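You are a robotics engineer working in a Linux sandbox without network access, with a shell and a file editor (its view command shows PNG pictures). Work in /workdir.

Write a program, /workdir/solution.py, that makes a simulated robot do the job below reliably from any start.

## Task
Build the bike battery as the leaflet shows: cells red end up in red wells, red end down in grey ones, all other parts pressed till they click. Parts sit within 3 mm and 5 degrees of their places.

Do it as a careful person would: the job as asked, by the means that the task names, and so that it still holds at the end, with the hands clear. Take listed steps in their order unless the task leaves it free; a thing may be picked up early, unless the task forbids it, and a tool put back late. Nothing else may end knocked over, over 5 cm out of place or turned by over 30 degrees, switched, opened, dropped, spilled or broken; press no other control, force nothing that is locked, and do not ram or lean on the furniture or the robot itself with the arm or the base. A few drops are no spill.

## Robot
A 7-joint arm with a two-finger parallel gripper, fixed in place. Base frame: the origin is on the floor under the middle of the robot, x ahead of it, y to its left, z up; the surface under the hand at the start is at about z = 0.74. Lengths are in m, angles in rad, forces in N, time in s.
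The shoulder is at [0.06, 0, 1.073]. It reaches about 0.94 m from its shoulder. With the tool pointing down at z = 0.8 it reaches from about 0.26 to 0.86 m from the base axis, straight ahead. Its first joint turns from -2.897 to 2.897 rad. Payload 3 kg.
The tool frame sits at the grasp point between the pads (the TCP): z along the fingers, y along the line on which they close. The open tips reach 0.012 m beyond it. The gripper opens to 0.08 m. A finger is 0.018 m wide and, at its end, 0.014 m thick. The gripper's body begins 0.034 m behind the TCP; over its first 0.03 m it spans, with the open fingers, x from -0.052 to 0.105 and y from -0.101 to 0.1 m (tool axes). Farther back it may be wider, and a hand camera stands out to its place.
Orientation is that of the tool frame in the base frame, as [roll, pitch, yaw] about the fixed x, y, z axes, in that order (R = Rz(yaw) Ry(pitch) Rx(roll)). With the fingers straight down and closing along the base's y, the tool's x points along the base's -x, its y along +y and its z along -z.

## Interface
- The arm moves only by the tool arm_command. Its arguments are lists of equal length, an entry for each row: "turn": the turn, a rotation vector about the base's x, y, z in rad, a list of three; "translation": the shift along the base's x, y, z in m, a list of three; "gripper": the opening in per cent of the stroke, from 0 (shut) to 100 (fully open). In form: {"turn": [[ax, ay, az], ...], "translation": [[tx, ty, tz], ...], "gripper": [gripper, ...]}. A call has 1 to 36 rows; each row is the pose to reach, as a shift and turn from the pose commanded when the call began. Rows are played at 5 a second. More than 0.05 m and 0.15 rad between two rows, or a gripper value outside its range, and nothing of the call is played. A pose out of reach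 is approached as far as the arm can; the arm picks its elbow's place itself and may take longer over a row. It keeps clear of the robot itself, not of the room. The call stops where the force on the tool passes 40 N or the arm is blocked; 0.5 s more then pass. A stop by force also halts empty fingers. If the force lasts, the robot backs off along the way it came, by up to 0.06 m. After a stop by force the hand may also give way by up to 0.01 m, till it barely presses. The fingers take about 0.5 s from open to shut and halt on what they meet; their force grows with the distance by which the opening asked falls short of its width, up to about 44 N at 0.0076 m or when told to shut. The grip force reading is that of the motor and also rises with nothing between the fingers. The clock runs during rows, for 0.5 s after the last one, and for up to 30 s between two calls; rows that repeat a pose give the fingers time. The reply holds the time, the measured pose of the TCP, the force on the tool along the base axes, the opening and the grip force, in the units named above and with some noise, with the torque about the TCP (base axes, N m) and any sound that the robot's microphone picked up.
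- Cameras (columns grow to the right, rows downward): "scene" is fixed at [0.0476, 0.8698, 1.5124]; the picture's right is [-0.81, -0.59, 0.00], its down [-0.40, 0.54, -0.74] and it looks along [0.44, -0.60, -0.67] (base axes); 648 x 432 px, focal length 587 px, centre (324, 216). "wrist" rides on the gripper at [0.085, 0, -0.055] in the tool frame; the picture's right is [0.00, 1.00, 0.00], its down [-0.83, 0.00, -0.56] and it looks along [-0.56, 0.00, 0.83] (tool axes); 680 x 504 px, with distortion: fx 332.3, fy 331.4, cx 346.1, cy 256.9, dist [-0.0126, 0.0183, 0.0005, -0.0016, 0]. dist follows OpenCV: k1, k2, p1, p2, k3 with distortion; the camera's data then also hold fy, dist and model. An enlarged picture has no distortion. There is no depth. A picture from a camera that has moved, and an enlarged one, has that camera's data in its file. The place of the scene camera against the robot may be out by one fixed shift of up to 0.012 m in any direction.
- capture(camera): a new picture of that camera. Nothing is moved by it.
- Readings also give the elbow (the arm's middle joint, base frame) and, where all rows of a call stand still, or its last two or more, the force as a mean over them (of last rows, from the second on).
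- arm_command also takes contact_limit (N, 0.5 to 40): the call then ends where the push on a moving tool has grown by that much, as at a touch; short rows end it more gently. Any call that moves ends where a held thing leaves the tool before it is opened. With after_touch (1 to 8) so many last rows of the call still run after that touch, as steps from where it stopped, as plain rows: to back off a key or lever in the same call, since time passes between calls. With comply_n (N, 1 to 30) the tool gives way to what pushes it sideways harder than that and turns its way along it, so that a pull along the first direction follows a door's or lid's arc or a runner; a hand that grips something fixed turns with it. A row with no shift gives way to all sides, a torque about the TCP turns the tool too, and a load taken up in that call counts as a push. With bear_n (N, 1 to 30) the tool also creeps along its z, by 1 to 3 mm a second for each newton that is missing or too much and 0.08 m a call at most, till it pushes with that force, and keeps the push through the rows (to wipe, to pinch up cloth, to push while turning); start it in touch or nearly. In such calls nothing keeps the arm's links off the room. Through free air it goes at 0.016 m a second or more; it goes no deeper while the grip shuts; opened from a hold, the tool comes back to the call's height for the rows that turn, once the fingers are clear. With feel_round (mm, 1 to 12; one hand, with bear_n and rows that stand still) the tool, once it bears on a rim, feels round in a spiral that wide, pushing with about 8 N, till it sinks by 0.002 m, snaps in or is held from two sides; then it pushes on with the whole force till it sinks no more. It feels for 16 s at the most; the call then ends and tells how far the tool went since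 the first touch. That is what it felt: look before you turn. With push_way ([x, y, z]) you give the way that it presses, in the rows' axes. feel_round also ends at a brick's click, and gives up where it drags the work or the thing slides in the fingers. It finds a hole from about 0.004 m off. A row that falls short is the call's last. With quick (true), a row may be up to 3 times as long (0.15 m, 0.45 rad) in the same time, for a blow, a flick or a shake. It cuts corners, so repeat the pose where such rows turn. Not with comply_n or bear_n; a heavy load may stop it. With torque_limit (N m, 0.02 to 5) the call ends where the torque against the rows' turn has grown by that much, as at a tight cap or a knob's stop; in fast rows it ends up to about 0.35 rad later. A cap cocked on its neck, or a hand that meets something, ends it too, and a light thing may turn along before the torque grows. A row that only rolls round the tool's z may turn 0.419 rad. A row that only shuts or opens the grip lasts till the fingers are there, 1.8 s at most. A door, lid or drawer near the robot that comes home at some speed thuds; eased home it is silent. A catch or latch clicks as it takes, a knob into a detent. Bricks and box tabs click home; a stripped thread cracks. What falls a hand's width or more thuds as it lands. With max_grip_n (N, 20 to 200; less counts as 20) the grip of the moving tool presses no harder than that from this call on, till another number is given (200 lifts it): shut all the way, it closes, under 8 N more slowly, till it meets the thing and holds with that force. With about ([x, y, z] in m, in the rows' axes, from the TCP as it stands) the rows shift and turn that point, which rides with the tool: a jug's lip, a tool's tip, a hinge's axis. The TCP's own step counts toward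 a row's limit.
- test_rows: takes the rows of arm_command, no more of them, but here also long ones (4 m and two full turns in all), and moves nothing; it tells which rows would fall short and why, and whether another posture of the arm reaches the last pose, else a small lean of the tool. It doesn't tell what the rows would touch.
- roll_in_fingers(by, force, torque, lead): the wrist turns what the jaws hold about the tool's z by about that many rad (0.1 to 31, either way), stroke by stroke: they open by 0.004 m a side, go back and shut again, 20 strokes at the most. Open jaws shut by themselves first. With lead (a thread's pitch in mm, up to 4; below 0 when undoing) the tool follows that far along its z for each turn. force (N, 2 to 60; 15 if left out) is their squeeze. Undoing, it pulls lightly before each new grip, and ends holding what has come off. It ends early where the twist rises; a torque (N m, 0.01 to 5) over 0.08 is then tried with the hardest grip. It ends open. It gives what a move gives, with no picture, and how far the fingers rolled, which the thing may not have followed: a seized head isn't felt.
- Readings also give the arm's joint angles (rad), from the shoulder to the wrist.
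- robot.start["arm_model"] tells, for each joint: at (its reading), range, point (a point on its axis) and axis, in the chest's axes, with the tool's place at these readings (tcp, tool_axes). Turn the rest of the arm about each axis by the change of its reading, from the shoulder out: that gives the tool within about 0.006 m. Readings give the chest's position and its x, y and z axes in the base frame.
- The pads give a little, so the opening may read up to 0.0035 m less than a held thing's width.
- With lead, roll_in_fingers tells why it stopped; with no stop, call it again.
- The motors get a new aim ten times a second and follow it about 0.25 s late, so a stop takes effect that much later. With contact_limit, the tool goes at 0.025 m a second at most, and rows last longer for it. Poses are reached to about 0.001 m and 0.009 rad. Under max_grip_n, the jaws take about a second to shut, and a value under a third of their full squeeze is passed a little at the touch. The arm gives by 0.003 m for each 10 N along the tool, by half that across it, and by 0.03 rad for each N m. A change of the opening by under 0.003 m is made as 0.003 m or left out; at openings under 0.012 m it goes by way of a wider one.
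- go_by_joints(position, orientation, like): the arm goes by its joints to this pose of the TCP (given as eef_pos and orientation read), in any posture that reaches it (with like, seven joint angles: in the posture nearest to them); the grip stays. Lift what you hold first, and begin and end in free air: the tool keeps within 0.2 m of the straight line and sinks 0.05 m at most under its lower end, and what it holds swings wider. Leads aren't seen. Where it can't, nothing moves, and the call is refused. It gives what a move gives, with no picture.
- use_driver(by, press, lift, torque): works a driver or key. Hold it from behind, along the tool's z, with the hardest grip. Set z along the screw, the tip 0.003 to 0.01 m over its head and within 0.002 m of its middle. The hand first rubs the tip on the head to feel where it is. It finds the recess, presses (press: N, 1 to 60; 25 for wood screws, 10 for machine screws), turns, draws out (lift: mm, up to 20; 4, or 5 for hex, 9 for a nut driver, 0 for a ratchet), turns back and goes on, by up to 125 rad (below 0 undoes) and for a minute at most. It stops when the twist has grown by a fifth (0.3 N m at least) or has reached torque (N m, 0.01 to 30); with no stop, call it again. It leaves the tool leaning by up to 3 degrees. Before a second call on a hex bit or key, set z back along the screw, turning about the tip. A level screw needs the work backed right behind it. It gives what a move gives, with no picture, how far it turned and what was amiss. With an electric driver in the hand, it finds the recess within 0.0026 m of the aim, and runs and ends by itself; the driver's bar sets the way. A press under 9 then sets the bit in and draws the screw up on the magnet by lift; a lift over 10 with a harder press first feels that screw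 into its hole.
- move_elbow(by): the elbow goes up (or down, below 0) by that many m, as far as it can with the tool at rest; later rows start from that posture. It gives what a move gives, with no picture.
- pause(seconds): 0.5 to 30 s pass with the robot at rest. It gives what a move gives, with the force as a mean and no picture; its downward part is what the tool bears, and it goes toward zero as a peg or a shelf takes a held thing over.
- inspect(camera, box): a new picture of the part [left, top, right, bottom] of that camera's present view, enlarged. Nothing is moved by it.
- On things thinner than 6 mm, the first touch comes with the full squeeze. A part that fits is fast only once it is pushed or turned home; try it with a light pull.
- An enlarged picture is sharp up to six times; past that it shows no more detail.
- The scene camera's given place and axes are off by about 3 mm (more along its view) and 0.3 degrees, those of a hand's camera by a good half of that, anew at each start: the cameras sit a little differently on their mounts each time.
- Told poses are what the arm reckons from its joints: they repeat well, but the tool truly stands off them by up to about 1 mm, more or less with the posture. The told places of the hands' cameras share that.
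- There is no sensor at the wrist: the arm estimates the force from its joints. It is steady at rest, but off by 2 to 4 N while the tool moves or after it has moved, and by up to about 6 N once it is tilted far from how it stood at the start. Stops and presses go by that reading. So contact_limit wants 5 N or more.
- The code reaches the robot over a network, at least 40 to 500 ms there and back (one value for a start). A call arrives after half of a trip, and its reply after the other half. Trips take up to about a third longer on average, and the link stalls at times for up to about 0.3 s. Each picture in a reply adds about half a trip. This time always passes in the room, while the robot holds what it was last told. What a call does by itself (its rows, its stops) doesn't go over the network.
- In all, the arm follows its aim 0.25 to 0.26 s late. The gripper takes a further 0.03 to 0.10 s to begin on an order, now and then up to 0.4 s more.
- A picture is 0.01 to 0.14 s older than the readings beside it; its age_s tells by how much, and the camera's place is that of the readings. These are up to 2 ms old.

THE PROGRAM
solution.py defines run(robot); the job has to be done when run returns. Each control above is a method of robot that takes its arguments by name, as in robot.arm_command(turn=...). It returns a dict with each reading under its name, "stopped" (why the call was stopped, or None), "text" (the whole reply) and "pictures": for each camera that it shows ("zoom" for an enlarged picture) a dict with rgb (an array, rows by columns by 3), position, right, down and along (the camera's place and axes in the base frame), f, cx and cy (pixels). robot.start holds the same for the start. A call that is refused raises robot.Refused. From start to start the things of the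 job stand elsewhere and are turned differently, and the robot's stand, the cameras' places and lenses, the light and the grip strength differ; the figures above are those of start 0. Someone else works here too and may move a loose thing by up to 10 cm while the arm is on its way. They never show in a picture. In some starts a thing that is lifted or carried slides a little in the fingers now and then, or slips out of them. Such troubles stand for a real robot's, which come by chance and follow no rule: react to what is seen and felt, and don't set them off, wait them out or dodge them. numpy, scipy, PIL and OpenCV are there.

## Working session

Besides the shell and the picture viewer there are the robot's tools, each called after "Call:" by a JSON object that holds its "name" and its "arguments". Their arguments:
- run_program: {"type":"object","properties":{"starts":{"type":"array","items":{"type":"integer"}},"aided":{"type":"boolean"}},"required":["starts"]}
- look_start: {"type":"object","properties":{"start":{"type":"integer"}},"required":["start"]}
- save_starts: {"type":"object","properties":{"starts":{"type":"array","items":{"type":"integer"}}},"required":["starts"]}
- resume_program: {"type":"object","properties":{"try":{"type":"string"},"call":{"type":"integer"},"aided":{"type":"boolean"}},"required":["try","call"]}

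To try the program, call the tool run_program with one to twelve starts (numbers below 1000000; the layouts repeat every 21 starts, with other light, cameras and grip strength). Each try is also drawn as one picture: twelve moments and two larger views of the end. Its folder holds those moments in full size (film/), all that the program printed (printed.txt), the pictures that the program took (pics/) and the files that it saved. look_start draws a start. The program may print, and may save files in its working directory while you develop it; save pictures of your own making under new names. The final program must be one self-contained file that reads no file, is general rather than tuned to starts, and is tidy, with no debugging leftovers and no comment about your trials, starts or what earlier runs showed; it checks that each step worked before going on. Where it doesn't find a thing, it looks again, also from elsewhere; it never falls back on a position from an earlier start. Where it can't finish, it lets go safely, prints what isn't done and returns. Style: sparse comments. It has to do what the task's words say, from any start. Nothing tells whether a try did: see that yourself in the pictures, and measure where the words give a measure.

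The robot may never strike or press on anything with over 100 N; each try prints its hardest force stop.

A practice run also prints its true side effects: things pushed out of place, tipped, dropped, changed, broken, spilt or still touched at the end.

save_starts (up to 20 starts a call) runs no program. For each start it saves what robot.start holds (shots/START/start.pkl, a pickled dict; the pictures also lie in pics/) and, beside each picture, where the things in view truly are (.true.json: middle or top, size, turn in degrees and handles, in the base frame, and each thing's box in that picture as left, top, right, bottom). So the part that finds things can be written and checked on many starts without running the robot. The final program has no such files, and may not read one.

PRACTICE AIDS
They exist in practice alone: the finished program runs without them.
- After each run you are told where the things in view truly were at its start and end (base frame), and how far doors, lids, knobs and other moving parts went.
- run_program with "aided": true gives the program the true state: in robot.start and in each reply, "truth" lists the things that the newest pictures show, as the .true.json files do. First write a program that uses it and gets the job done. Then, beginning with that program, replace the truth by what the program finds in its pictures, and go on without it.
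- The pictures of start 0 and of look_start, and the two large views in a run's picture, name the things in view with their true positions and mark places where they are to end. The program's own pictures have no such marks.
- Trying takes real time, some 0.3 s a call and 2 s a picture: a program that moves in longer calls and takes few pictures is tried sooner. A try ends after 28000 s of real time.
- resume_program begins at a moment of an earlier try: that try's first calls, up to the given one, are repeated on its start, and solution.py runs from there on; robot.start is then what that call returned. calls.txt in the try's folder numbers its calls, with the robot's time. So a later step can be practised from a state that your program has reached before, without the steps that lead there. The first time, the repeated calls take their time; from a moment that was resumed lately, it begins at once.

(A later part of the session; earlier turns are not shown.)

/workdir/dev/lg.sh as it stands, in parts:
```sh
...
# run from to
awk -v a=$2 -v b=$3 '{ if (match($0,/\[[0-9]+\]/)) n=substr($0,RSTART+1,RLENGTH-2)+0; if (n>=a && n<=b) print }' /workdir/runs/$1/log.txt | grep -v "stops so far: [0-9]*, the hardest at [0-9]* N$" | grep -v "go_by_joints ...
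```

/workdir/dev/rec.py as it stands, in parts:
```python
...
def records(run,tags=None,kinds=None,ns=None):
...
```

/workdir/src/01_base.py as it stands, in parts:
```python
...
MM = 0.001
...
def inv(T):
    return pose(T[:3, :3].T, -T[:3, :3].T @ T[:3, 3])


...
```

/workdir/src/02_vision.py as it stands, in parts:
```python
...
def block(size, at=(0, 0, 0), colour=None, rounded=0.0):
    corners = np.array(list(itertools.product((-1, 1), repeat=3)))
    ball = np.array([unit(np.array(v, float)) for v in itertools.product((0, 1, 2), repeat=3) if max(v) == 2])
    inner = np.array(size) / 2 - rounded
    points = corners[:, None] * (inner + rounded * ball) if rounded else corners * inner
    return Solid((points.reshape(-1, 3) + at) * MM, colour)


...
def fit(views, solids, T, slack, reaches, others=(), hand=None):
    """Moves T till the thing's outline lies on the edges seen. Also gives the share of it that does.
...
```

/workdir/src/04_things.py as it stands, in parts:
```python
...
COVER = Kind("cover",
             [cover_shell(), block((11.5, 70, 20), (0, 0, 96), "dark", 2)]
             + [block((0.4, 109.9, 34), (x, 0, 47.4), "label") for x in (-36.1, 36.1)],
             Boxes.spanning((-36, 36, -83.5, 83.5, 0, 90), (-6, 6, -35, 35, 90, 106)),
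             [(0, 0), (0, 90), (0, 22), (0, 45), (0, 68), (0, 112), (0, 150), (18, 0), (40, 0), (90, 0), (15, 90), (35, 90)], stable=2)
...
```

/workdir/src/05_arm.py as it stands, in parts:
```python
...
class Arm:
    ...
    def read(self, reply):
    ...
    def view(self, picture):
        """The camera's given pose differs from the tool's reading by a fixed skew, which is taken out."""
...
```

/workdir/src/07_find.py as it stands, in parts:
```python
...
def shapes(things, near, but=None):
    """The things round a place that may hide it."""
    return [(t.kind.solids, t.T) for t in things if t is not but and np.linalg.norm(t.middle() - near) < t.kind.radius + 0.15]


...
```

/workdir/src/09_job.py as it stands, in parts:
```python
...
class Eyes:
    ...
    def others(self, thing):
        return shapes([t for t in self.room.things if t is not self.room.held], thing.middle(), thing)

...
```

View /workdir/v/a.png

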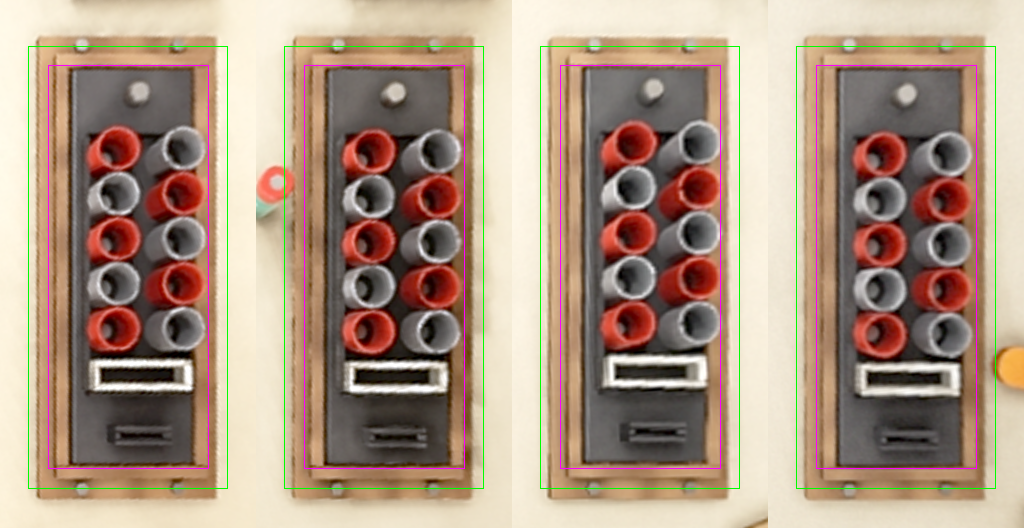

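```bash
cd /workdir && export OMP_NUM_THREADS=1 OPENBLAS_NUM_THREADS=1 && cat dev/rec.py && cat > dev/q6.py <<'E'
exec(open('/workdir/dev/rec.py').read().split("if __name__")[0])
E
grep -n "Setback" -B7 runs/035_start52/log.txt | grep -v "go_by_joints {} at.*| $" | cut -c1-200
```

```text
import glob,sys,pickle,time
for f in sorted(glob.glob('/workdir/src/0*.py')): exec(open(f).read())
np.set_printoptions(precision=2, suppress=True, linewidth=220)
sys.path.insert(0,'/workdir/dev'); from tile import tile
KINDS={k.name:k for k in (CASE,CELL,BRIDGE,BOARD,FUSE,CAP,COVER,TRAY,STAND,LEAFLET)}
def d6(A,B): return np.r_[(A[:3,3]-B[:3,3])/MM, turn_of(A@inv(B))/DEG]
class NS: pass
def records(run,tags=None,kinds=None,ns=None):
    with open(f'/workdir/runs/{run}/fits.pkl','rb') as f:
        while True:
            try: r=pickle.load(f)
            except EOFError: return
            if tags and r['tag'] not in tags or kinds and r['things'][r['index']][0] not in kinds or ns and r['n'] not in ns: continue
            v=View.__new__(View); vars(v).update(r['view']); v.rgb=cv2.imdecode(v.png,1)/np.float32(255); v.scores={}; v.hidden=[(finger_solids(v.width),v.hand)]
            room=Room.__new__(Room); room.things=[]; room.table=r['table']; room.edges=r['edges']; room.in_hand=r['in_hand']; room.arm=None; room.walls=[]
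            for n,x in r['things']:
                t=Thing(KINDS[n],None); vars(t).update(x); room.things.append(t)
            o=NS(); o.view=v; o.room=room; o.thing=room.things[r['index']]; room.held=o.thing if r['tag'] in('hand','case') else None
            o.eyes=Eyes(room); o.eyes.case=r['case']; o.eyes.gripped=r['gripped']; o.n=r['n']; o.tag=r['tag']; o.run=run
            yield o
def draw(view,items,label='',gamma=0.8,scale=1):
    im=(view.rgb[...,::-1]**gamma*255).astype(np.uint8).copy()
    im=cv2.resize(im,None,fx=scale,fy=scale,interpolation=cv2.INTER_CUBIC)
    for solids,T,col in items:
        p,_,_=outline(view,solids,T,(),5)
        for u in view.project(apply(T,p)): cv2.circle(im,tuple(((u+0.5)*scale-0.5).round().astype(int)),1,col,-1)
    cv2.putText(im,label,(4,20),0,0.7,(255,0,255),2)
    return im
NOTES=[]
def note(*a): NOTES.append(a)
36-  [86] audit [ 0.38 -0.73  0.41 -0.15 -0.34 -0.  ] share 0.83 right 0.96 wrong 0.55
37-[86] t=169 PLAN a cell, red end up 0.0 w18 t0o8>t0o8 home=True from [-45.17 302.9   36.5 ]
38-  [88] wide cell moved [-0.09 -0.22 -0.01  0.    0.    0.  ] share 0.85 like 0.85
39-  [90] close cell moved [-0.31  0.12  0.18  0.    0.    0.  ] share 0.83 like 0.88
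40-  [92] down [ 1.08  1.02  0.11  0.07 -0.22 -0.12]
41-  [95] grip 18.4 40.4
42-    [96] arm_command {} at [-46.02 303.08 100.08] F [-1.3 -0.2  0.7] w 0.0 | stopped in row 4: the held thing left the tool; the commanded pose is now the measured one
43:Setback: the cell slipped out of the fingers.
--
66-  [150] close cell moved [ 0.05 -0.1   0.16  0.    0.    0.  ] share 0.75 like 0.92
67-  [152] down [ 0.17  0.44  0.12 -0.15 -0.19  0.  ]
68-  [155] grip 18.4 40.1
69-  [157] search 0.69 0.69 [ 0.01 -0.11 -0.16 -0.08  0.55  0.  ]
70-  [157] hand moved [ 0.08 -0.1  -0.25 -0.08  0.33  0.  ] share 0.69 like 0.95
71-    [158] arm_command {} at [ 17.85  35.36 158.18] F [-0.8 -0.7 -0.4] w 0.0 | heard: thud stopped in row 13: the held thing left the tool; the commanded pose is now the measured one
72-  [158] way (0, np.False_, False)
73:Setback: the arm was stopped on its way (stopped in row 13: the held thing left the tool; the commanded pose is now the measured one).
--
124-  [251] wide cell moved [-0.57 -0.06  0.01  0.    0.    0.  ] share 0.86 like 1.00
125-  [253] close cell moved [ 0.06 -0.33  0.03  0.    0.    0.  ] share 0.87 like 1.00
126-  [255] down [ 0.1   0.7  -0.36  0.04 -0.23 -0.07]
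127-  [258] grip 18.4 39.6
128-  [260] hand moved [ 0.11 -0.14 -0.25  0.13  0.17 -0.  ] share 0.81 like 0.90
129-    [261] arm_command {} at [ 11.87 162.14 174.48] F [-1.2 -0.7  0. ] w 0.0 | stopped in row 4: the held thing left the tool; the commanded pose is now the measured one
130-  [261] way (0, np.False_, False)
131:Setback: the arm was stopped on its way (stopped in row 4: the held thing left the tool; the commanded pose is now the measured one).
--
184-  [370] close cell moved [-0.13  0.18  0.03 -0.    0.    0.41] share 0.95 like 0.98
185-  [372] down [ 0.05  0.06  0.18 -0.29 -0.04  0.11]
186-  [375] grip 17.3 40.2
187-  [377] search 0.77 0.8 [-2.13 -0.08  1.16  0.01 -0.96  0.  ]
188-  [377] hand moved [ 0.31  0.12 -0.34 -0.04 -0.11  0.11] share 0.77 like 0.92
189-    [379] go_by_joints {} at [  -0.09 -240.34   74.58] F [-1.5 -0.2  0.3] w 0.0 | stopped: the held thing left the tool; the commanded pose is now the measured one
190-  [379] way (1, True, False)
191:Setback: the arm was stopped on its way (the held thing left the tool; the commanded pose is now the measured one).
--
271-  [510] wide bridge moved [-0.25 -0.29  0.01  0.    0.   -0.1 ] share 1.00 like 1.00
272-  [512] close bridge moved [-0.38  0.06 -0.06  0.    0.    0.05] share 1.00 like 1.00
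273-  [514] down [-0.08  0.2  -0.67  0.21  0.11 -0.11]
274-  [517] grip 11.2 39.8
275-  [519] hand moved [-0.1  -0.06  0.21 -0.06  0.04  0.09] share 1.00 like 1.00
276-    [520] arm_command {} at [ 120.25 -272.04  140.28] F [-0.6 -0.8  1.1] w 0.0 | heard: thud stopped in row 8: the held thing left the tool; the commanded pose is now the measured one
277-  [520] way (0, np.False_, False)
278:Setback: the arm was stopped on its way (stopped in row 8: the held thing left the tool; the commanded pose is now the measured one).
--
336-  [620] seated [ 0.15 -0.05 -0.25  0.01 -0.11  0.17] [ 0.4  0.  -0.3]
337-[622] t=1203 PLAN the fuse 1.9 w29 t23o8>t67o8 home=True from [ 111.92 -269.07    4.5 ]
338-  [624] wide fuse moved [-0.22 -0.13  0.    0.    0.   -0.05] share 0.96 like 1.00
339-  [626] close fuse moved [-0.21  0.37  0.15  0.   -0.    0.  ] share 0.92 like 0.99
340-  [628] down [-0.25  0.36 -0.27  0.25  0.2   0.28]
341-  [631] grip 28.099999999999998 40.0
342-    [632] arm_command {} at [ 110.   -253.3    60.68] F [-1.7 -0.9 -1.2] w 0.0 | stopped in row 4: the held thing left the tool; the commanded pose is now the measured one
343:Setback: the fuse slipped out of the fingers.
```

```bash
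cd /workdir && awk '/PLAN the control board/{f=1} f' runs/035_start53/log.txt | grep -v "go_by_joints {} at.*| $" | sed 's/stops so far: [0-9]*, the hardest at [0-9]* N//' | grep -v "| *$" | cut -c1-170 | tail -150
```

```text
[437] t=759 PLAN the control board 2.3 w50 t0o8>t0o8 home=True from [ 137.45 -198.57    8.  ]
  [439] wide control board moved [ 0.18 -0.05 -0.07  0.    0.    0.09] share 0.81 like 0.41
  [441] close control board moved [-0.07  0.1  -0.14  0.    0.    0.07] share 0.82 like 0.39
  [443] down [-0.01 -0.11 -0.56  0.11  0.05  0.19]
  [446] grip 49.3 41.0
  [448] hand moved [-0.45 -0.07 -0.08  0.05 -0.38 -0.03] share 0.94 like 0.98
  [450] hand moved [-0.43 -0.06 -0.11  0.05 -0.39 -0.03] share 0.97 like 0.99
  [451] case [-0.74 -0.08 -0.12  0.    0.   -0.06] share 0.49
    [455] arm_command {'contact_limit': 7} at [ -0.02 -79.11  68.53] F [-2.2 -1.2  0.3] w 49.3 | heard: snap stopped in row 8: touch row's line, as far along as the tool 
  [455] touch [ 0.78  0.2   0.12  0.11 -0.06  0.19] [-2.2 -1.2  0.3]
  [456] seated [ 0.78  0.2   0.12  0.11 -0.06  0.19] [-2.24 -1.14 -0.12]
[458] t=789 PLAN the fuse 2.6 w29 t30o8>t60o8 home=True from [  65.51 -447.93    4.5 ]
  [460] wide fuse moved [-0.04 -0.09  0.04 -0.    0.   -0.15] share 0.70 like 0.89
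  [462] close fuse moved [ 0.03  0.3  -0.06 -0.    0.    0.17] share 0.52 like 0.52
  [464] down [-0.42  0.1   0.25 -0.08  0.02 -0.29]
  [467] grip 28.099999999999998 41.1
  [469] search 0.77 0.9 [-1.09  0.02  4.94 -0.05  9.32  0.03]
  [469] hand moved [-0.09 -0.02 -0.22 -0.05 -0.2   0.04] share 0.77 like 0.71
  [472] hand moved [-0.02 -0.03 -0.25 -0.03 -0.37  0.02] share 0.99 like 1.00
  [473] case [ 0.38  0.15 -0.01  0.    0.   -0.01] share 0.55
    [477] arm_command {'contact_limit': 7} at [   0.35 -126.21   54.33] F [-1.8 -1.8  2.9] w 28.1 | stopped in row 5: touch row's line, as far along as the tool got
  [477] touch [-0.03 -0.42  9.52  0.27 -0.04  0.12] [-1.8 -1.8  2.9]
    [478] arm_command {'bear_n': 10, 'feel_round': 4, 'push_way': [0, 0, -1]} at [  -0.06 -124.81   49.63] F [-2.2 -1.6  1.7] w 28.1 | the tool went since the first touch
    [479] arm_command {'contact_limit': 7} at [  -0.06 -124.81   49.73] F [-0.9 -1.3  1.2] w 28.1 | stopped in row 3: touch row's line, as far along as the tool got
  [479] felt [-0.43  0.98  4.92 -0.58  0.26 -0.92] [-0.9 -1.3  1.2]
  [480] press [0.1 0.  0. ] [-2.42 -1.35  5.6 ] 0
  [481] press [ 0.3 -0.1 -0.4] [-3.34 -1.47 10.49] 0
  [482] press [ 0.6 -0.3 -1.4] [-2.86 -2.06 15.45] 0
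    [483] arm_command {} at [  -0.06 -125.11   44.83] F [ 0.5 -1.4 11.5] w 28.1 | heard: snap
  [483] press [ 0.  -0.3 -4.9] [ 0.65 -1.27 11.41] 1
  [484] seated [-0.53  0.68  0.02 -0.36  0.05 -0.99] [ 0.  -0.9  1.1]
[486] t=843 PLAN the socket cap 1.3 w20 t23o8>t23o8 home=True from [ -27.   -214.82    0.  ]
  [490] wide socket cap moved [-0.12 -0.13 -0.02  0.    0.    0.  ] share 0.98 like 1.00
  [492] close socket cap moved [-0.19 -0.01  0.07  0.    0.    0.  ] share 1.00 like 1.00
  [492] hole 0.96 1.01 False
  [494] down [-0.81 -0.05 -0.18 -0.11  0.07 -0.05]
  [497] grip 15.5 21.1
  [499] hand moved [-0.31  0.02 -0.02 -0.   -0.09 -0.  ] share 0.82 like 1.00
  [501] hand moved [-0.06  0.04 -0.08 -0.   -0.02 -0.  ] share 0.88 like 0.78
  [502] case [0.24 0.74 0.29 0.   0.   0.01] share 0.86
    [506] arm_command {'contact_limit': 7} at [ 0.45 93.19 32.83] F [-0.1 -1.7  0.4] w 18.7 | stopped in row 7: touch row's line, as far along as the tool got
  [506] touch [ 0.22  0.19  1.52  0.02  0.   -0.11] [-0.1 -1.7  0.4]
  [507] press [0.1 0.  0. ] [-1.39 -2.84  4.56] 0
  [508] press [ 0.1  0.  -0.1] [-0.78 -2.44  8.1 ] 0
  [509] press [ 0.2  0.1 -0.2] [-2.33 -3.62 12.53] 0
  [510] press [ 0.3  0.1 -0.3] [-5.04 -5.73 19.29] 0
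  [511] press [ 0.3  0.1 -0.3] [-4.33 -5.23 22.81] 0
    [512] arm_command {} at [ 0.55 92.79 31.63] F [-2.4 -5.7 24.8] w 18.7 | heard: snap
  [512] press [ 0.1 -0.4 -1.2] [-2.38 -5.61 25.08] 1
  [513] seated [-0.38 -0.31  0.32  0.02 -0.26 -0.17] [0.8 0.3 0.1]
  [520] review [0.81 0.88 0.9  0.73 0.91  nan 0.97 1.    nan 1.   1.    nan  nan 0.42 1.   0.7  0.99 0.87]
[520] t=901 PLAN the cover 11.1 w3 t35o8>t35o8 home=False from [112.66  91.83  36.3 ]
  [522] wide cover moved [-0.24 -0.04  0.08 -0.   -0.    0.15] share 1.00 like 0.89
  [524] close cover moved [ 0.26 -0.06  0.16 -0.    0.    0.03] share 1.00 like 0.93
  [526] down [ 0.26 -0.8  -0.7  -0.08 -0.05 -0.19]
  [529] grip 2.9 41.0
  [531] hand moved [ 0.27  0.06  0.1   0.06 -0.26 -0.02] share 0.96 like 0.89
  [533] way (0, np.True_, False)
  [538] way (2, True, True)
  [539] hand moved [ 0.24  0.02  0.26  0.1  -0.43 -0.01] share 0.99 like 0.90
    [541] arm_command {'contact_limit': 5} at [  61.36 -511.93   36.33] F [-0.6 -0.4  0.6] w 2.9 | stopped in row 9: touch row's line, as far along as the tool got
[543] t=953 PLAN the cover 4.6 w70 t60o5>t30o5 home=False from [ 143.39 -515.22   36.3 ]
  [547] wide cover moved [ 0.26 -0.09  0.12  0.    0.    0.08] share 0.89 like 0.89
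  [549] close cover moved [-0.13  0.06  0.2  -0.   -0.   -0.03] share 0.97 like 0.91
  [551] down [ 0.05 -0.2  -0.12 -0.24  0.09 -0.2 ]
  [553] grip 69.8 41.2
  [555] hand moved [-0.25 -0.13  0.18  0.03 -0.34 -0.  ] share 0.84 like 0.92
  [559] hand moved [-0.14 -0.07  0.2   0.02 -0.25  0.01] share 0.82 like 0.63
    [561] arm_command {'contact_limit': 5} at [ 167.96 -437.28  106.13] F [-3.3 -1.2  0.2] w 69.8 | stopped in row 8: touch row's line, as far along as the tool got
[563] t=996 PLAN the cover 0.0 w12 t0o8>t0o8 home=True from [ 168.   -437.54    0.  ]
  [565] wide cover moved [ 1.99  0.01  0.14  0.   -0.    0.18] share 0.69 like 1.00
  [567] close cover moved [-10.31   0.26   1.16  -0.     0.    -0.15] share 0.84 like 1.00
  [569] down [ 0.2   0.69  0.23  0.15  0.34 -0.11]
  [572] grip 11.5 40.8
  [574] search 0.17 0.51 [-27.84  -0.1    3.43   0.02 -16.18  -0.03]
  [574] search 0.17 0.5 [-28.6   -0.01   2.73   0.   -16.87  -0.  ]
  [574] hand moved [ 0.16 -0.08 -0.04  0.02  0.09  0.05] share 0.17 like 1.00
  [576] search 0.17 0.43 [-18.41   0.04  -1.42  -0.01  -9.     0.  ]
  [576] search 0.17 0.45 [-26.7   -0.02   1.86   0.   -14.82   0.  ]
  [576] hand moved [ 0.16 -0.07  0.04  0.02  0.09  0.06] share 0.17 like 1.00
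  [577] case [-0.6   0.   -0.07  0.    0.   -0.05] share 0.60
    [581] arm_command {'contact_limit': 7} at [ -0.21 -12.61 130.83] F [-0.8 -1.2  0.2] w 11.5 | stopped in row 27: touch row's line, as far along as the tool got
  [581] touch [ 0.39 -0.1  14.62 -0.44  0.05 -0.13] [-0.8 -1.2  0.2]
    [582] arm_command {'bear_n': 10, 'feel_round': 4, 'push_way': [0, 0, -1]} at [  1.9  -15.41 121.53] F [-0.7 -2.4  0. ] w 11.5 | the tool went since the first touch: [
    [583] arm_command {'contact_limit': 7} at [  2.   -15.61 121.43] F [-1.4 -3.2  1.2] w 11.5 | stopped in row 3: touch row's line, as far along as the tool got
  [583] felt [ 2.59 -3.1   5.22 -0.43  0.28 -0.12] [-1.4 -3.2  1.2]
  [584] press [ 0.  -0.1  0. ] [-2.41 -3.49  3.94] 0
  [585] press [-0.1 -0.2 -0.3] [-3.05 -5.63  7.67] 0
  [586] press [ 0.1 -1.5 -1.4] [-5.1  -6.97 11.51] 0
  [587] press [ 0.  -1.4 -1.4] [ -6.53 -12.44  16.32] 0
  [588] press [ 0.2 -1.6 -1.5] [ -7.52 -13.65  20.15] 0
  [589] press [-0.1 -1.8 -1.8] [ -7.25 -15.45  23.91] 0
  [590] press [-0.2 -2.2 -2.3] [ -9.51 -18.87  28.67] 0
    [591] arm_command {} at [  1.7  -18.41 119.93] F [-2.1 -2.6  2.1] w 11.9 |  stopped in row 3: the force on the tool passed its limit at 40 N (the readings are from af
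  [594] shifted [ 1.89 -3.4   4.72 -1.18 -0.01 -0.24]
  [595] press [0.3 1.5 0.3] [-3.92 -5.34  6.34] 0
  [596] press [0.3 1.1 0. ] [-4.51 -4.88 10.02] 0
  [597] press [ 0.  -1.9 -1.8] [-4.24 -8.5  11.45] 0
  [598] press [-0.1 -1.8 -1.8] [ -4.9  -13.28  16.59] 0
  [601] shifted [ 1.99 -3.9   4.32 -0.66  0.05 -0.3 ]
  [602] press [-0.1 -0.2 -0.5] [-2.44 -6.9   4.63] 0
  [603] press [ 0.3 -0.3 -0.5] [-4.59 -9.14  7.92] 0
  [604] press [ 0.1 -0.7 -1.1] [ -4.06 -10.4   11.52] 0
  [605] press [ 0.  -0.9 -1.5] [ -5.64 -13.    16.58] 0
  [608] shifted [ 3.39 -3.3   4.72 -0.84  0.45 -0.12]
  [609] press [0. 0. 0.] [-5.02 -8.    6.56] 0
  [610] press [ 0.1 -0.7 -0.5] [ -7.02 -10.49  12.  ] 0
  [611] press [-0.1 -0.8 -0.8] [ -7.3  -12.71  14.6 ] 0
  [612] press [-0.1 -1.1 -1. ] [ -9.03 -16.57  19.91] 0
  [613] press [-0.3 -1.1 -1. ] [-10.57 -17.18  24.21] 0
  [614] press [-0.5 -1.2 -1.2] [-10.88 -18.88  28.16] 0
  [615] press [-0.4 -1.6 -1.8] [-12.1  -20.38  31.86] 0
    [616] arm_command {} at [  2.5  -17.7  119.53] F [-5.4 -5.6  5.6] w 11.9 |  stopped in row 2: the force on the tool passed its limit at 45 N (the readings are from af
  [619] shifted [ 1.99 -4.2   4.02 -0.67 -0.08 -0.13]
  [620] press [ 0.4  0.2 -0.1] [-2.39 -7.41  2.94] 0
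  [621] press [ 0.6 -0.2 -0.4] [-3.23 -8.06  6.87] 0
  [622] press [-0.1 -0.9 -1.3] [-2.49 -8.19  9.58] 0
  [623] press [ 0.1 -0.9 -1.3] [ -5.8  -12.57  15.75] 0
  [626] shifted [ 3.19 -3.3   4.52 -1.06  0.34 -0.24]
  [627] press [ 0.3 -0.5 -0.3] [-3.85 -7.67  5.6 ] 0
  [628] press [ 0.2 -0.7 -0.5] [-4.71 -9.68  9.65] 0
  [629] press [ 0.3 -0.8 -0.6] [ -6.59 -13.18  14.69] 0
  [630] press [-0.6 -1.  -0.9] [ -6.02 -13.54  17.33] 0
  [631] press [-0.4 -1.4 -1.3] [ -8.15 -17.04  22.29] 0
  [632] press [ 0.1 -1.6 -1.6] [-10.7  -20.52  27.47] 0
  [633] press [-0.4 -1.7 -1.9] [ -9.22 -20.57  30.89] 0
    [634] arm_command {} at [  2.5  -17.6  119.33] F [-4.5 -7.   5.6] w 11.9 |  stopped in row 2: the force on the tool passed its limit at 44 N (the readings are from af
  [637] shifted [ 2.99 -3.9   4.22 -0.84  0.28 -0.12]
  [638] press [ 0.4 -0.5 -0.5] [-4.46 -7.79  4.04] 0
  [639] press [ 0.  -0.6 -0.8] [ -4.87 -10.44   8.55] 0
  [640] press [ 0.1 -0.7 -1. ] [ -6.39 -11.56  12.6 ] 0
  [641] press [-0.2 -0.9 -1.3] [ -7.32 -13.31  16.82] 0
  [642] press [ 0.1 -0.9 -1.3] [-10.3  -15.65  21.83] 0
  [643] press [-0.5 -1.3 -1.6] [ -9.87 -16.64  25.18] 0
  [644] press [-0.4 -1.4 -1.7] [-12.49 -18.63  30.46] 0
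    [645] arm_command {} at [  2.1  -18.2  119.23] F [-4.3 -4.6  5.8] w 11.9 |  stopped in row 2: the force on the tool passed its limit at 41 N (the readings are from af
  [646] seated [ 2.89 -5.6   3.02 -0.03  0.05 -0.01] [-5.18 -5.49  7.27]
    [652] arm_command {'contact_limit': 7} at [ -0.11 -11.61 135.03] F [-1.2 -1.6  0.6] w 0.0 |  stopped in row 9: touch row's line, as far along as the tool got
  [653] press [ 0.3  0.2 -0.1] [-1.91 -1.73  4.24] 0
  [654] press [ 0.3  0.1 -0.2] [-1.67 -0.92  8.08] 0
  [655] press [ 0.5  0.1 -0.3] [-3.17 -1.43 13.21] 0
  [656] press [ 0.5  0.  -0.4] [-2.58 -0.73 17.92] 0
    [657] arm_command {} at [ -0.01 -11.31 133.63] F [-3.  -2.4 20.8] w 0.0 | heard: snap 
  [657] press [ 0.1  0.3 -1.4] [-2.95 -2.23 20.86] 1
The battery is built.
```

```bash
cd /workdir && export OMP_NUM_THREADS=1 OPENBLAS_NUM_THREADS=1 && cat dev/show.py; python dev/show.py 3 035.53:565,567,574,576,577
```

```text
exec(open('/workdir/dev/rec.py').read())
ims=[]
for a in sys.argv[2:]:
    run,ns=a.split(':'); run=run if '_' in run else run.replace('.','_start').zfill(3)
    for o in records(run,None,None,[int(n) for n in ns.split(',')]):
        NOTES.clear(); k=o.thing.kind
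        try:
            if o.tag=='hand': T0=o.view.hand@o.eyes.gripped; o.eyes.in_hand(o.view); T=o.view.hand@o.room.in_hand; S=k.solids
            elif o.tag=='case': T0=o.eyes.case; o.eyes.case_in(o.view); T=NOTES[-1][2]; S=LANDMARKS
            else: T0=o.thing.T; S=k.solids; o.eyes.confirm(o.view,o.thing,(6,4,3,2) if o.tag=='wide' else (3,2,1.2,.8)); T=o.thing.T
        except Trouble: T=NOTES[-1][2]
        ims.append(draw(o.view,[(S,T0,(255,0,255)),(S,T,(0,255,0))],f'{run[:3]}.{run[9:]} {o.n} {o.tag}'))
c=int(sys.argv[1]); w=min(680,1800//c); tile(ims,c,size=(w,w*504//680))
```

View /workdir/v/a.png

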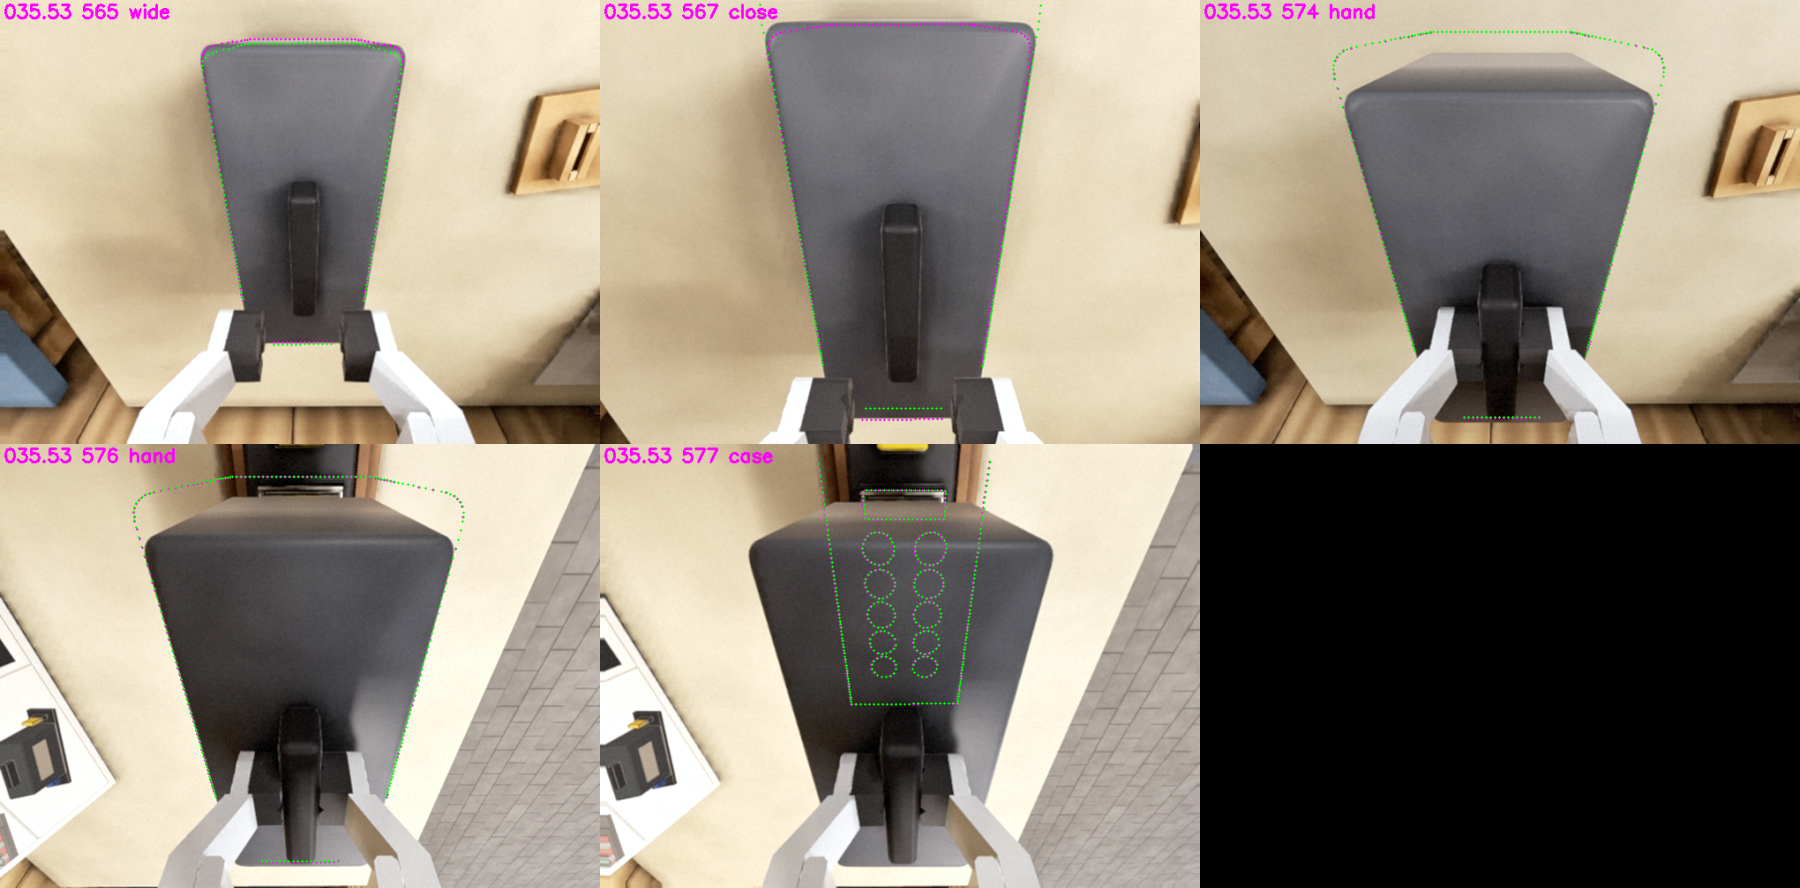

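```bash
cd /workdir && export OMP_NUM_THREADS=1 OPENBLAS_NUM_THREADS=1 && cat > dev/q7.py <<'E'
exec(open('/workdir/dev/rec.py').read())
import os
H=[COVER.solids[0],block((11.5,70,20),(0,0,96),"any",2)]+COVER.solids[2:]
out=[]
for run in sorted(os.path.basename(r) for r in glob.glob('/workdir/runs/0*') if r[-12:]>'' and os.path.basename(r)[:3]>='027' and os.path.exists(r+'/fits.pkl')):
    R=list(records(run,('wide','close','hand'),('cover',)))
    for i,o in enumerate(R):
        if o.tag=='wide' and i+2<len(R) and R[i+1].tag=='close' and R[i+2].tag=='hand':
            c,h=R[i+1],R[i+2]; t=o.thing; line=f'{run} {o.n} up{t.T[2,2]:.1f}'
            used=R[i+2].eyes.gripped
            for S in (COVER.solids,H):
                T=t.T; slack=(0.005,0.005,0.0003,0,0,0.1) if t.level else (0.003,0.003,0.002,0.04,0.04,0.05)
                T1,s1=fit([o.view],S,T,slack,np.array((6,4,3,2))*MM,o.eyes.others(t))
                T2,s2=fit([c.view],S,T1,slack,np.array((3,2,1.2,.8))*MM,c.eyes.others(c.thing))
                T3,s3=fit([h.view],S,h.view.hand@used,(0.0004,0.0003,0.0004,0.004,0.006,0.004),np.array((2,1.2,.8))*MM,shapes(h.room.things,h.view.hand[:3,3],h.thing),h.view.hand)
                l=lambda A,B:(inv(B)@A)[:2,3]/MM
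                line+=f' | {l(T1,T)} {s1:.2f} {l(T2,T)} {s2:.2f} h {s3:.2f}'
            print(line,flush=True)
E
python dev/q7.py
```

```text
027_start29 450 up0.0 | [ 0.07 -0.28] 0.96 [-0.09 -0.13] 0.88 h 1.00 | [ 0.06 -0.23] 0.95 [0.04 0.2 ] 0.87 h 1.00
027_start29 501 up1.0 | [-0.14  1.05] 0.64 [ 0.04 -0.05] 0.93 h 0.79 | [0.93 1.06] 0.77 [ 0.55 -0.06] 0.91 h 0.87
027_start30 432 up0.0 | [-0.09 -0.03] 0.93 [-0.09 -0.03] 1.00 h 1.00 | [-0.09 -0.03] 0.89 [-0.09 -0.03] 0.96 h 1.00
027_start30 478 up1.0 | [ 0.09 -0.36] 0.94 [-0.02 -0.51] 0.93 h 0.79 | [-0.1 -0.3] 0.92 [-0.32 -0.5 ] 0.88 h 0.80
027_start31 482 up0.0 | [0.18 0.23] 0.97 [-0.01  0.05] 0.90 h 1.00 | [0.18 0.24] 0.93 [ 0.06 -0.14] 0.91 h 1.00
027_start31 500 up1.0 | [-0.04  0.34] 0.99 [-0.09  0.25] 0.97 h 0.77 | [-0.1   0.34] 0.99 [-0.27  0.22] 0.96 h 0.81
027_start32 580 up0.0 | [0.   0.13] 1.00 [ 0.02 -0.11] 1.00 h 0.94 | [-0.04  0.14] 1.00 [ 0.01 -0.11] 1.00 h 0.94
027_start32 598 up-0.0 | [ 0.09 -0.4 ] 0.90 [ 0.32 -0.66] 0.92 h 0.83 | [ 0.09 -0.4 ] 0.91 [ 0.31 -0.66] 0.92 h 0.76
027_start32 616 up1.0 | [ 0.11 -1.63] 0.84 [ 0.29 -0.3 ] 0.95 h 0.94 | [ 0.27 -1.63] 0.88 [ 0.28 -0.3 ] 0.95 h 0.92
027_start33 484 up0.0 | [-0.12  0.29] 1.00 [-0.16  0.52] 1.00 h 0.97 | [-0.12  0.28] 0.92 [-0.16  0.52] 1.00 h 0.97
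027_start33 506 up-0.0 | [0.17 0.5 ] 0.97 [0.23 0.17] 0.93 h 0.81 | [0.16 0.51] 0.97 [0.23 0.17] 0.93 h 0.74
027_start33 524 up1.0 | [-0.31  0.22] 1.00 [-0.19  0.14] 1.00 h 1.00 | [-0.32  0.25] 0.86 [-0.16  0.16] 0.98 h 0.99
027_start34 525 up0.0 | [ 0.28 -0.53] 0.98 [ 0.27 -0.46] 0.97 h 1.00 | [ 0.27 -0.52] 0.94 [ 0.24 -0.61] 0.97 h 1.00
027_start34 542 up1.0 | [-0.18 -0.77] 0.97 [-0.2  -0.77] 0.99 h 0.81 | [-0.11 -0.77] 0.98 [-0.19 -0.79] 0.99 h 0.82
027_start35 539 up0.0 | [0.15 0.04] 0.82 [ 0.31 -0.14] 1.00 h 1.00 | [0.15 0.04] 0.82 [ 0.31 -0.14] 1.00 h 1.00
027_start35 562 up0.0 | [-0.07  0.3 ] 0.89 [-0.04  0.29] 0.87 h 0.76 | [-0.07  0.31] 0.89 [-0.04  0.29] 0.89 h 0.76
027_start35 585 up1.0 | [ 0.2  -0.43] 1.00 [ 0.17 -0.57] 1.00 h 0.97 | [-0.02 -0.43] 0.96 [-0.01 -0.56] 0.98 h 0.98
028_start36 509 up0.0 | [  0.   -10.56] 0.88 [ -0.47 -10.42] 0.99 h 0.99 | [ 0.   -4.87] 0.31 [ -0.47 -10.42] 0.99 h 0.99
028_start36 526 up0.0 | [-0.04  0.15] 0.88 [-0.05  0.1 ] 0.86 h 0.83 | [-0.04  0.14] 0.88 [-0.1   0.11] 0.92 h 0.76
028_start36 544 up1.0 | [-0.09  0.42] 0.76 [-0.    0.45] 0.86 h 0.81 | [0.43 0.39] 0.87 [0.46 0.46] 0.93 h 0.79
028_start37 538 up0.0 | [-0.18  0.08] 0.87 [-0.21  0.  ] 0.88 h 0.99 | [-0.21  0.07] 0.90 [-0.22 -0.  ] 0.88 h 0.99
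028_start37 554 up0.0 | [ 0.17 -0.43] 0.92 [ 0.08 -0.1 ] 0.91 h 0.93 | [ 0.19 -0.47] 0.92 [ 0.1  -0.19] 0.92 h 0.97
028_start37 571 up1.0 | [-0.38 -0.4 ] 0.90 [-0.64 -0.29] 0.90 h 1.00 | [ 0.13 -0.43] 0.76 [-0.2  -0.41] 0.76 h 0.96
028_start38 140 up0.0 | [ 0.19 -0.17] 0.90 [ 0.4  -0.15] 0.97 h 0.99 | [ 0.19 -0.17] 0.85 [ 0.4  -0.15] 0.92 h 0.99
028_start38 516 up1.0 | [0.31 0.75] 0.91 [0.26 0.7 ] 0.86 h 0.81 | [0.23 0.68] 0.91 [0.2 0.7] 0.93 h 0.80
028_start39 502 up0.0 | [-0.13  0.03] 1.00 [-0.43  0.04] 1.00 h 0.99 | [-0.16  0.04] 1.00 [-0.44  0.05] 1.00 h 0.99
028_start39 520 up0.0 | [0.18 0.21] 0.85 [0.23 0.38] 0.86 h 0.90 | [0.18 0.21] 0.79 [0.23 0.38] 0.81 h 0.85
028_start39 543 up1.0 | [0.3  0.47] 0.77 [0.39 0.36] 0.87 h 0.68 | [-0.4   0.47] 0.81 [-0.29  0.36] 0.84 h 0.72
028_start40 551 up-0.0 | [-0.13  0.15] 0.99 [-0.04  0.08] 1.00 h 0.99 | [-0.17  0.17] 1.00 [-0.05  0.08] 1.00 h 0.99
028_start40 571 up-0.0 | [0.13 0.21] 0.91 [ 0.1  -0.01] 0.92 h 1.00 | [0.1 0.2] 0.92 [-0.03  0.  ] 0.93 h 1.00
028_start40 587 up1.0 | [-0.56  0.01] 0.98 [-0.43  0.25] 0.95 h 0.93 | [-0.23  0.02] 0.97 [-0.1   0.28] 0.89 h 0.94
028_start42 530 up0.0 | [ 0.01 -0.41] 0.86 [ 0.11 -0.25] 0.89 h 0.89 | [ 0.01 -0.41] 0.79 [ 0.11 -0.25] 0.84 h 0.83
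028_start42 545 up1.0 | [-0.24  0.42] 0.89 [-0.01 -0.38] 0.84 h 0.71 | [-0.32  0.43] 0.91 [-0.03 -0.36] 0.89 h 0.72
028_start43 475 up0.0 | [-0.1   0.07] 1.00 [-0.21 -0.05] 1.00 h 0.99 | [-0.14  0.09] 1.00 [-0.23 -0.06] 1.00 h 0.99
028_start43 498 up0.0 | [0.22 0.05] 0.86 [-0.02 -0.34] 0.89 h 0.87 | [0.22 0.05] 0.80 [-0.02 -0.34] 0.84 h 0.90
028_start43 518 up1.0 | [0.3  1.18] 0.80 [ 0.5  -0.24] 0.79 h 0.65 | [0.21 1.08] 0.81 [ 0.18 -0.16] 0.85 h 0.78
029_start44 472 up0.0 | [-0.15  0.03] 0.97 [-0.1   0.19] 1.00 h 0.96 | [-0.15  0.03] 0.92 [-0.1   0.19] 0.95 h 0.96
029_start44 493 up1.0 | [-0.14 -0.09] 0.87 [0.02 0.17] 0.86 h 0.84 | [-0.15 -0.08] 0.90 [0.04 0.02] 0.89 h 0.85
029_start45 138 up1.0 | [-1.48 -0.05] 0.75 [-1.47 -0.01] 0.73 h 0.84 | [-1.46 -0.05] 0.81 [-1.46 -0.02] 0.82 h 0.86
029_start45 572 up1.0 | [-0.26 -0.04] 0.93 [-0.19 -0.04] 0.97 h 0.91 | [-0.53 -0.05] 0.89 [-0.3  -0.05] 0.97 h 0.91
029_start46 487 up0.0 | [0.   0.04] 0.85 [-0.04  0.21] 0.87 h 0.92 | [0.   0.04] 0.79 [-0.04  0.21] 0.82 h 0.94
029_start46 510 up1.0 | [0.13 0.27] 0.94 [0.14 0.38] 0.98 h 0.89 | [-0.12  0.25] 0.97 [0.11 0.37] 0.99 h 0.86
029_start47 485 up0.0 | [-0.08  0.03] 1.00 [-0.09 -0.23] 0.99 h 0.99 | [-0.08  0.03] 1.00 [-0.08 -0.23] 0.99 h 0.99
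029_start47 501 up-0.0 | [ 0.05 -0.41] 0.88 [-0.03 -0.59] 0.97 h 0.98 | [ 0.06 -0.39] 0.86 [-0.03 -0.7 ] 0.96 h 0.99
029_start47 518 up1.0 | [-0.17 -0.39] 1.00 [-0.25 -0.39] 1.00 h 0.98 | [-0.08 -0.42] 1.00 [-0.19 -0.4 ] 0.99 h 0.95
029_start48 530 up0.0 | [-0.06 -0.05] 1.00 [-0.31  0.05] 0.99 h 0.86 | [-0.1  -0.03] 1.00 [-0.33  0.05] 0.99 h 0.86
029_start48 551 up0.0 | [ 0.06 -0.23] 0.85 [-0.03  0.08] 0.85 h 0.89 | [ 0.06 -0.23] 0.78 [-0.03  0.09] 0.80 h 0.83
029_start48 574 up1.0 | [-0.19  0.19] 0.84 [-0.09  0.33] 0.91 h 0.74 | [-0.48  0.19] 0.77 [-0.41  0.31] 0.82 h 0.74
029_start49 503 up0.0 | [-0.   -0.23] 0.91 [-0.23 -0.2 ] 0.89 h 0.87 | [-0.   -0.22] 0.86 [-0.19  0.02] 0.89 h 0.93
029_start49 546 up1.0 | [-0.35 -0.07] 0.84 [-0.19 -0.21] 0.92 h 0.89 | [-0.01 -0.07] 0.97 [ 0.16 -0.21] 0.99 h 0.88
029_start50 530 up0.0 | [-0.04  0.45] 0.97 [0.4  0.34] 0.95 h 1.00 | [-0.04  0.46] 0.93 [0.39 0.34] 0.93 h 1.00
029_start50 578 up1.0 | [-0.43 -0.47] 0.93 [-0.92 -0.07] 0.82 h 0.86 | [-0.42 -0.46] 0.95 [-0.86 -0.  ] 0.88 h 0.94
030_start45 519 up1.0 | [-0.26 -0.18] 0.88 [-0.25 -1.33] 0.87 h 0.86 | [-0.41 -0.17] 0.90 [-0.3  -1.33] 0.90 h 0.85
031_start29 704 up0.0 | [ 0.19 -0.02] 0.96 [ 0.07 -0.48] 0.88 h 1.00 | [0.19 0.01] 0.94 [ 0.18 -0.7 ] 0.88 h 1.00
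031_start29 764 up0.2 | [-0.82 -0.26] 0.67 [-0.56 -0.16] 0.54 h 0.83 | [-0.76 -0.16] 0.71 [-0.52  0.17] 0.69 h 0.88
031_start29 784 up1.0 | [-0.07  1.47] 0.89 [0.04 0.8 ] 0.94 h 0.77 | [0.29 1.45] 0.81 [0.29 0.8 ] 0.92 h 0.83
031_start30 609 up0.0 | [-0.07 -0.57] 1.00 [-0.27 -0.56] 1.00 h 0.84 | [-0.12 -0.54] 1.00 [-0.28 -0.56] 1.00 h 0.84
031_start30 629 up0.0 | [-0.25 -0.63] 0.85 [-0.17 -0.38] 0.88 h 0.83 | [-0.26 -0.62] 0.86 [-0.17 -0.38] 0.88 h 0.77
031_start30 652 up1.0 | [0.37 0.33] 0.89 [0.33 0.32] 0.91 h 0.69 | [-0.17  0.32] 0.86 [-0.07  0.3 ] 0.90 h 0.71
031_start30 685 up0.0 | [ 0.02 -0.34] 0.89 [ 0.15 -0.46] 0.99 h 0.95 | [ 0.02 -0.34] 0.84 [ 0.15 -0.46] 0.95 h 0.95
031_start30 702 up1.0 | [ 0.07 -1.19] 0.87 [ 0.55 -0.79] 0.71 h 0.82 | [-0.11 -1.12] 0.88 [ 0.12 -0.75] 0.90 h 0.90
031_start31 552 up0.0 | [0.13 0.25] 0.97 [0.09 0.2 ] 0.90 h 1.00 | [0.13 0.24] 0.95 [0.08 0.19] 0.91 h 1.00
031_start31 570 up1.0 | [-0.12 -0.4 ] 0.98 [-0.27 -0.36] 0.98 h 0.87 | [-0.06 -0.4 ] 0.98 [-0.18 -0.34] 0.98 h 0.88
031_start32 714 up0.0 | [-0.03 -0.24] 1.00 [ 0.06 -0.5 ] 1.00 h 0.96 | [-0.07 -0.22] 1.00 [ 0.05 -0.5 ] 1.00 h 0.96
031_start32 807 up0.0 | [0.13 0.04] 0.66 [-0.04  0.18] 0.65 h 0.98 | [ 0.14 -0.01] 0.70 [-0.04  0.25] 0.71 h 0.99
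031_start32 826 up1.0 | [ 0.03 -0.45] 0.89 [-0.14 -0.5 ] 0.89 h 0.76 | [ 0.3  -0.45] 0.91 [ 0.04 -0.49] 0.89 h 0.78
031_start33 617 up0.0 | [-0.08 -0.12] 1.00 [-0.28  0.04] 1.00 h 0.95 | [-0.09 -0.12] 1.00 [-0.28  0.04] 1.00 h 0.95
031_start33 635 up-0.0 | [ 0.18 -0.28] 0.94 [ 0.43 -0.11] 0.95 h 0.81 | [ 0.17 -0.27] 0.95 [ 0.43 -0.11] 0.94 h 0.74
031_start33 668 up0.0 | [ 0.   -0.03] 1.00 [ 0.1  -0.36] 1.00 h 1.00 | [ 0.   -0.03] 1.00 [ 0.1  -0.36] 1.00 h 1.00
031_start33 684 up0.0 | [-0.15  0.44] 0.87 [0.31 0.1 ] 0.82 h 0.81 | [-0.15  0.44] 0.88 [0.31 0.1 ] 0.85 h 0.73
031_start33 701 up1.0 | [-0.02  0.3 ] 0.99 [0.05 0.16] 1.00 h 1.00 | [-0.32  0.33] 0.77 [-0.31  0.33] 0.79 h 0.96
031_start34 656 up0.0 | [-0.16 -0.14] 0.98 [-0.06 -0.07] 0.97 h 1.00 | [-0.14 -0.15] 0.94 [-0.1  -0.08] 0.97 h 0.99
031_start34 674 up1.0 | [ 0.19 -1.48] 0.98 [ 0.17 -1.29] 0.96 h 0.80 | [ 0.34 -1.46] 0.97 [ 0.33 -1.25] 0.96 h 0.80
031_start34 708 up1.0 | [0.64 0.48] 0.89 [0.58 0.67] 0.95 h 0.98 | [0.51 0.43] 0.93 [0.59 0.71] 0.96 h 0.99
032_start29 755 up0.0 | [ 0.29 -0.05] 0.95 [ 0.11 -0.22] 0.88 h 1.00 | [ 0.28 -0.04] 0.94 [ 0.13 -0.35] 0.90 h 1.00
032_start29 800 up1.0 | [ 0.37 -0.99] 0.90 [ 0.3  -0.78] 0.89 h 0.97 | [ 0.07 -0.99] 0.88 [ 0.37 -0.78] 0.91 h 0.98
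033_start35 637 up-0.0 | [-0.05 -0.6 ] 1.00 [-0.22 -0.25] 1.00 h 1.00 | [-0.11 -0.6 ] 1.00 [-0.24 -0.25] 1.00 h 1.00
033_start35 654 up0.0 | [-0.01  0.23] 0.90 [-0.    0.01] 0.86 h 0.77 | [-0.01  0.23] 0.91 [-0.01  0.01] 0.87 h 0.77
033_start35 678 up1.0 | [0.48 0.08] 1.00 [0.5  0.08] 1.00 h 0.96 | [0.28 0.09] 0.97 [0.54 0.08] 1.00 h 0.97
033_start37 680 up0.0 | [-0.12  0.25] 0.89 [-0.14  0.28] 0.87 h 0.98 | [-0.15  0.25] 0.90 [-0.15  0.28] 0.87 h 0.98
033_start37 697 up-0.0 | [-0.03 -0.18] 0.92 [ 0.01 -0.23] 0.91 h 0.93 | [-0.01 -0.22] 0.93 [ 0.04 -0.32] 0.92 h 0.96
033_start37 714 up1.0 | [0.29 0.13] 0.91 [0.34 0.08] 0.94 h 1.00 | [0.53 0.12] 0.93 [ 0.67 -0.03] 0.84 h 0.89
033_start38 138 up0.0 | [-0.05  0.21] 0.90 [0.54 0.12] 0.96 h 0.99 | [-0.05  0.21] 0.85 [0.54 0.12] 0.91 h 0.99
033_start38 624 up1.0 | [0.24 1.44] 0.90 [0.44 0.75] 0.98 h 0.81 | [0.25 0.42] 0.86 [0.45 0.7 ] 0.98 h 0.81
033_start44 692 up0.0 | [-0.09  0.2 ] 0.97 [-0.  -0.1] 1.00 h 0.96 | [-0.09  0.2 ] 0.92 [-0.  -0.1] 0.95 h 0.96
035_start51 465 up0.0 | [-0.25 -0.36] 1.00 [ 0.19 -0.38] 1.00 h 0.98 | [-0.25 -0.36] 0.95 [ 0.19 -0.38] 0.95 h 0.98
035_start52 721 up0.0 | [-0.16 -0.3 ] 0.96 [-0.35 -0.32] 0.90 h 0.99 | [-0.15 -0.32] 0.95 [-0.31 -0.47] 0.92 h 1.00
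035_start52 742 up1.0 | [ 0.04 -0.64] 1.00 [-0.06 -0.77] 1.00 h 0.89 | [ 0.2  -0.59] 0.99 [ 0.05 -0.75] 0.99 h 0.74
035_start53 522 up0.0 | [-0.08 -0.08] 1.00 [-0.23 -0.09] 1.00 h 0.95 | [-0.03 -0.09] 0.98 [-0.21 -0.1 ] 1.00 h 0.95
035_start53 547 up-0.0 | [0.12 0.26] 0.89 [0.32 0.14] 0.97 h 0.84 | [0.12 0.26] 0.89 [0.31 0.15] 0.96 h 0.84
035_start53 565 up1.0 | [-0.67  1.98] 0.66 [-0.73  0.89] 0.68 h 0.17 | [0.12 1.97] 0.69 [-0.34  0.85] 0.84 h 0.24
035_start54 485 up0.0 | [-0.09 -0.05] 1.00 [ 0.04 -0.21] 1.00 h 0.99 | [-0.11 -0.04] 1.00 [ 0.02 -0.2 ] 1.00 h 0.99
035_start54 505 up0.0 | [-0.05 -0.04] 0.93 [-0.36 -0.29] 0.88 h 0.82 | [-0.05 -0.04] 0.93 [-0.36 -0.29] 0.89 h 0.75
035_start54 527 up1.0 | [-0.13 -0.5 ] 0.88 [-0.14 -0.46] 0.89 h 0.68 | [-0.48 -0.5 ] 0.82 [-0.42 -0.47] 0.82 h 0.66
035_start65 532 up0.0 | [-0.07 -0.19] 1.00 [-0.19 -0.16] 1.00 h 0.99 | [-0.1  -0.21] 1.00 [-0.2  -0.17] 1.00 h 0.99
035_start65 552 up-0.0 | [ 0.09 -0.21] 0.90 [0.07 0.05] 0.84 h 0.98 | [ 0.09 -0.16] 0.83 [0.04 0.05] 0.83 h 0.99
035_start65 573 up1.0 | [-0.27 -0.2 ] 0.99 [-0.31 -0.34] 0.99 h 0.74 | [-0.26 -0.19] 0.99 [-0.33 -0.33] 1.00 h 0.75
```

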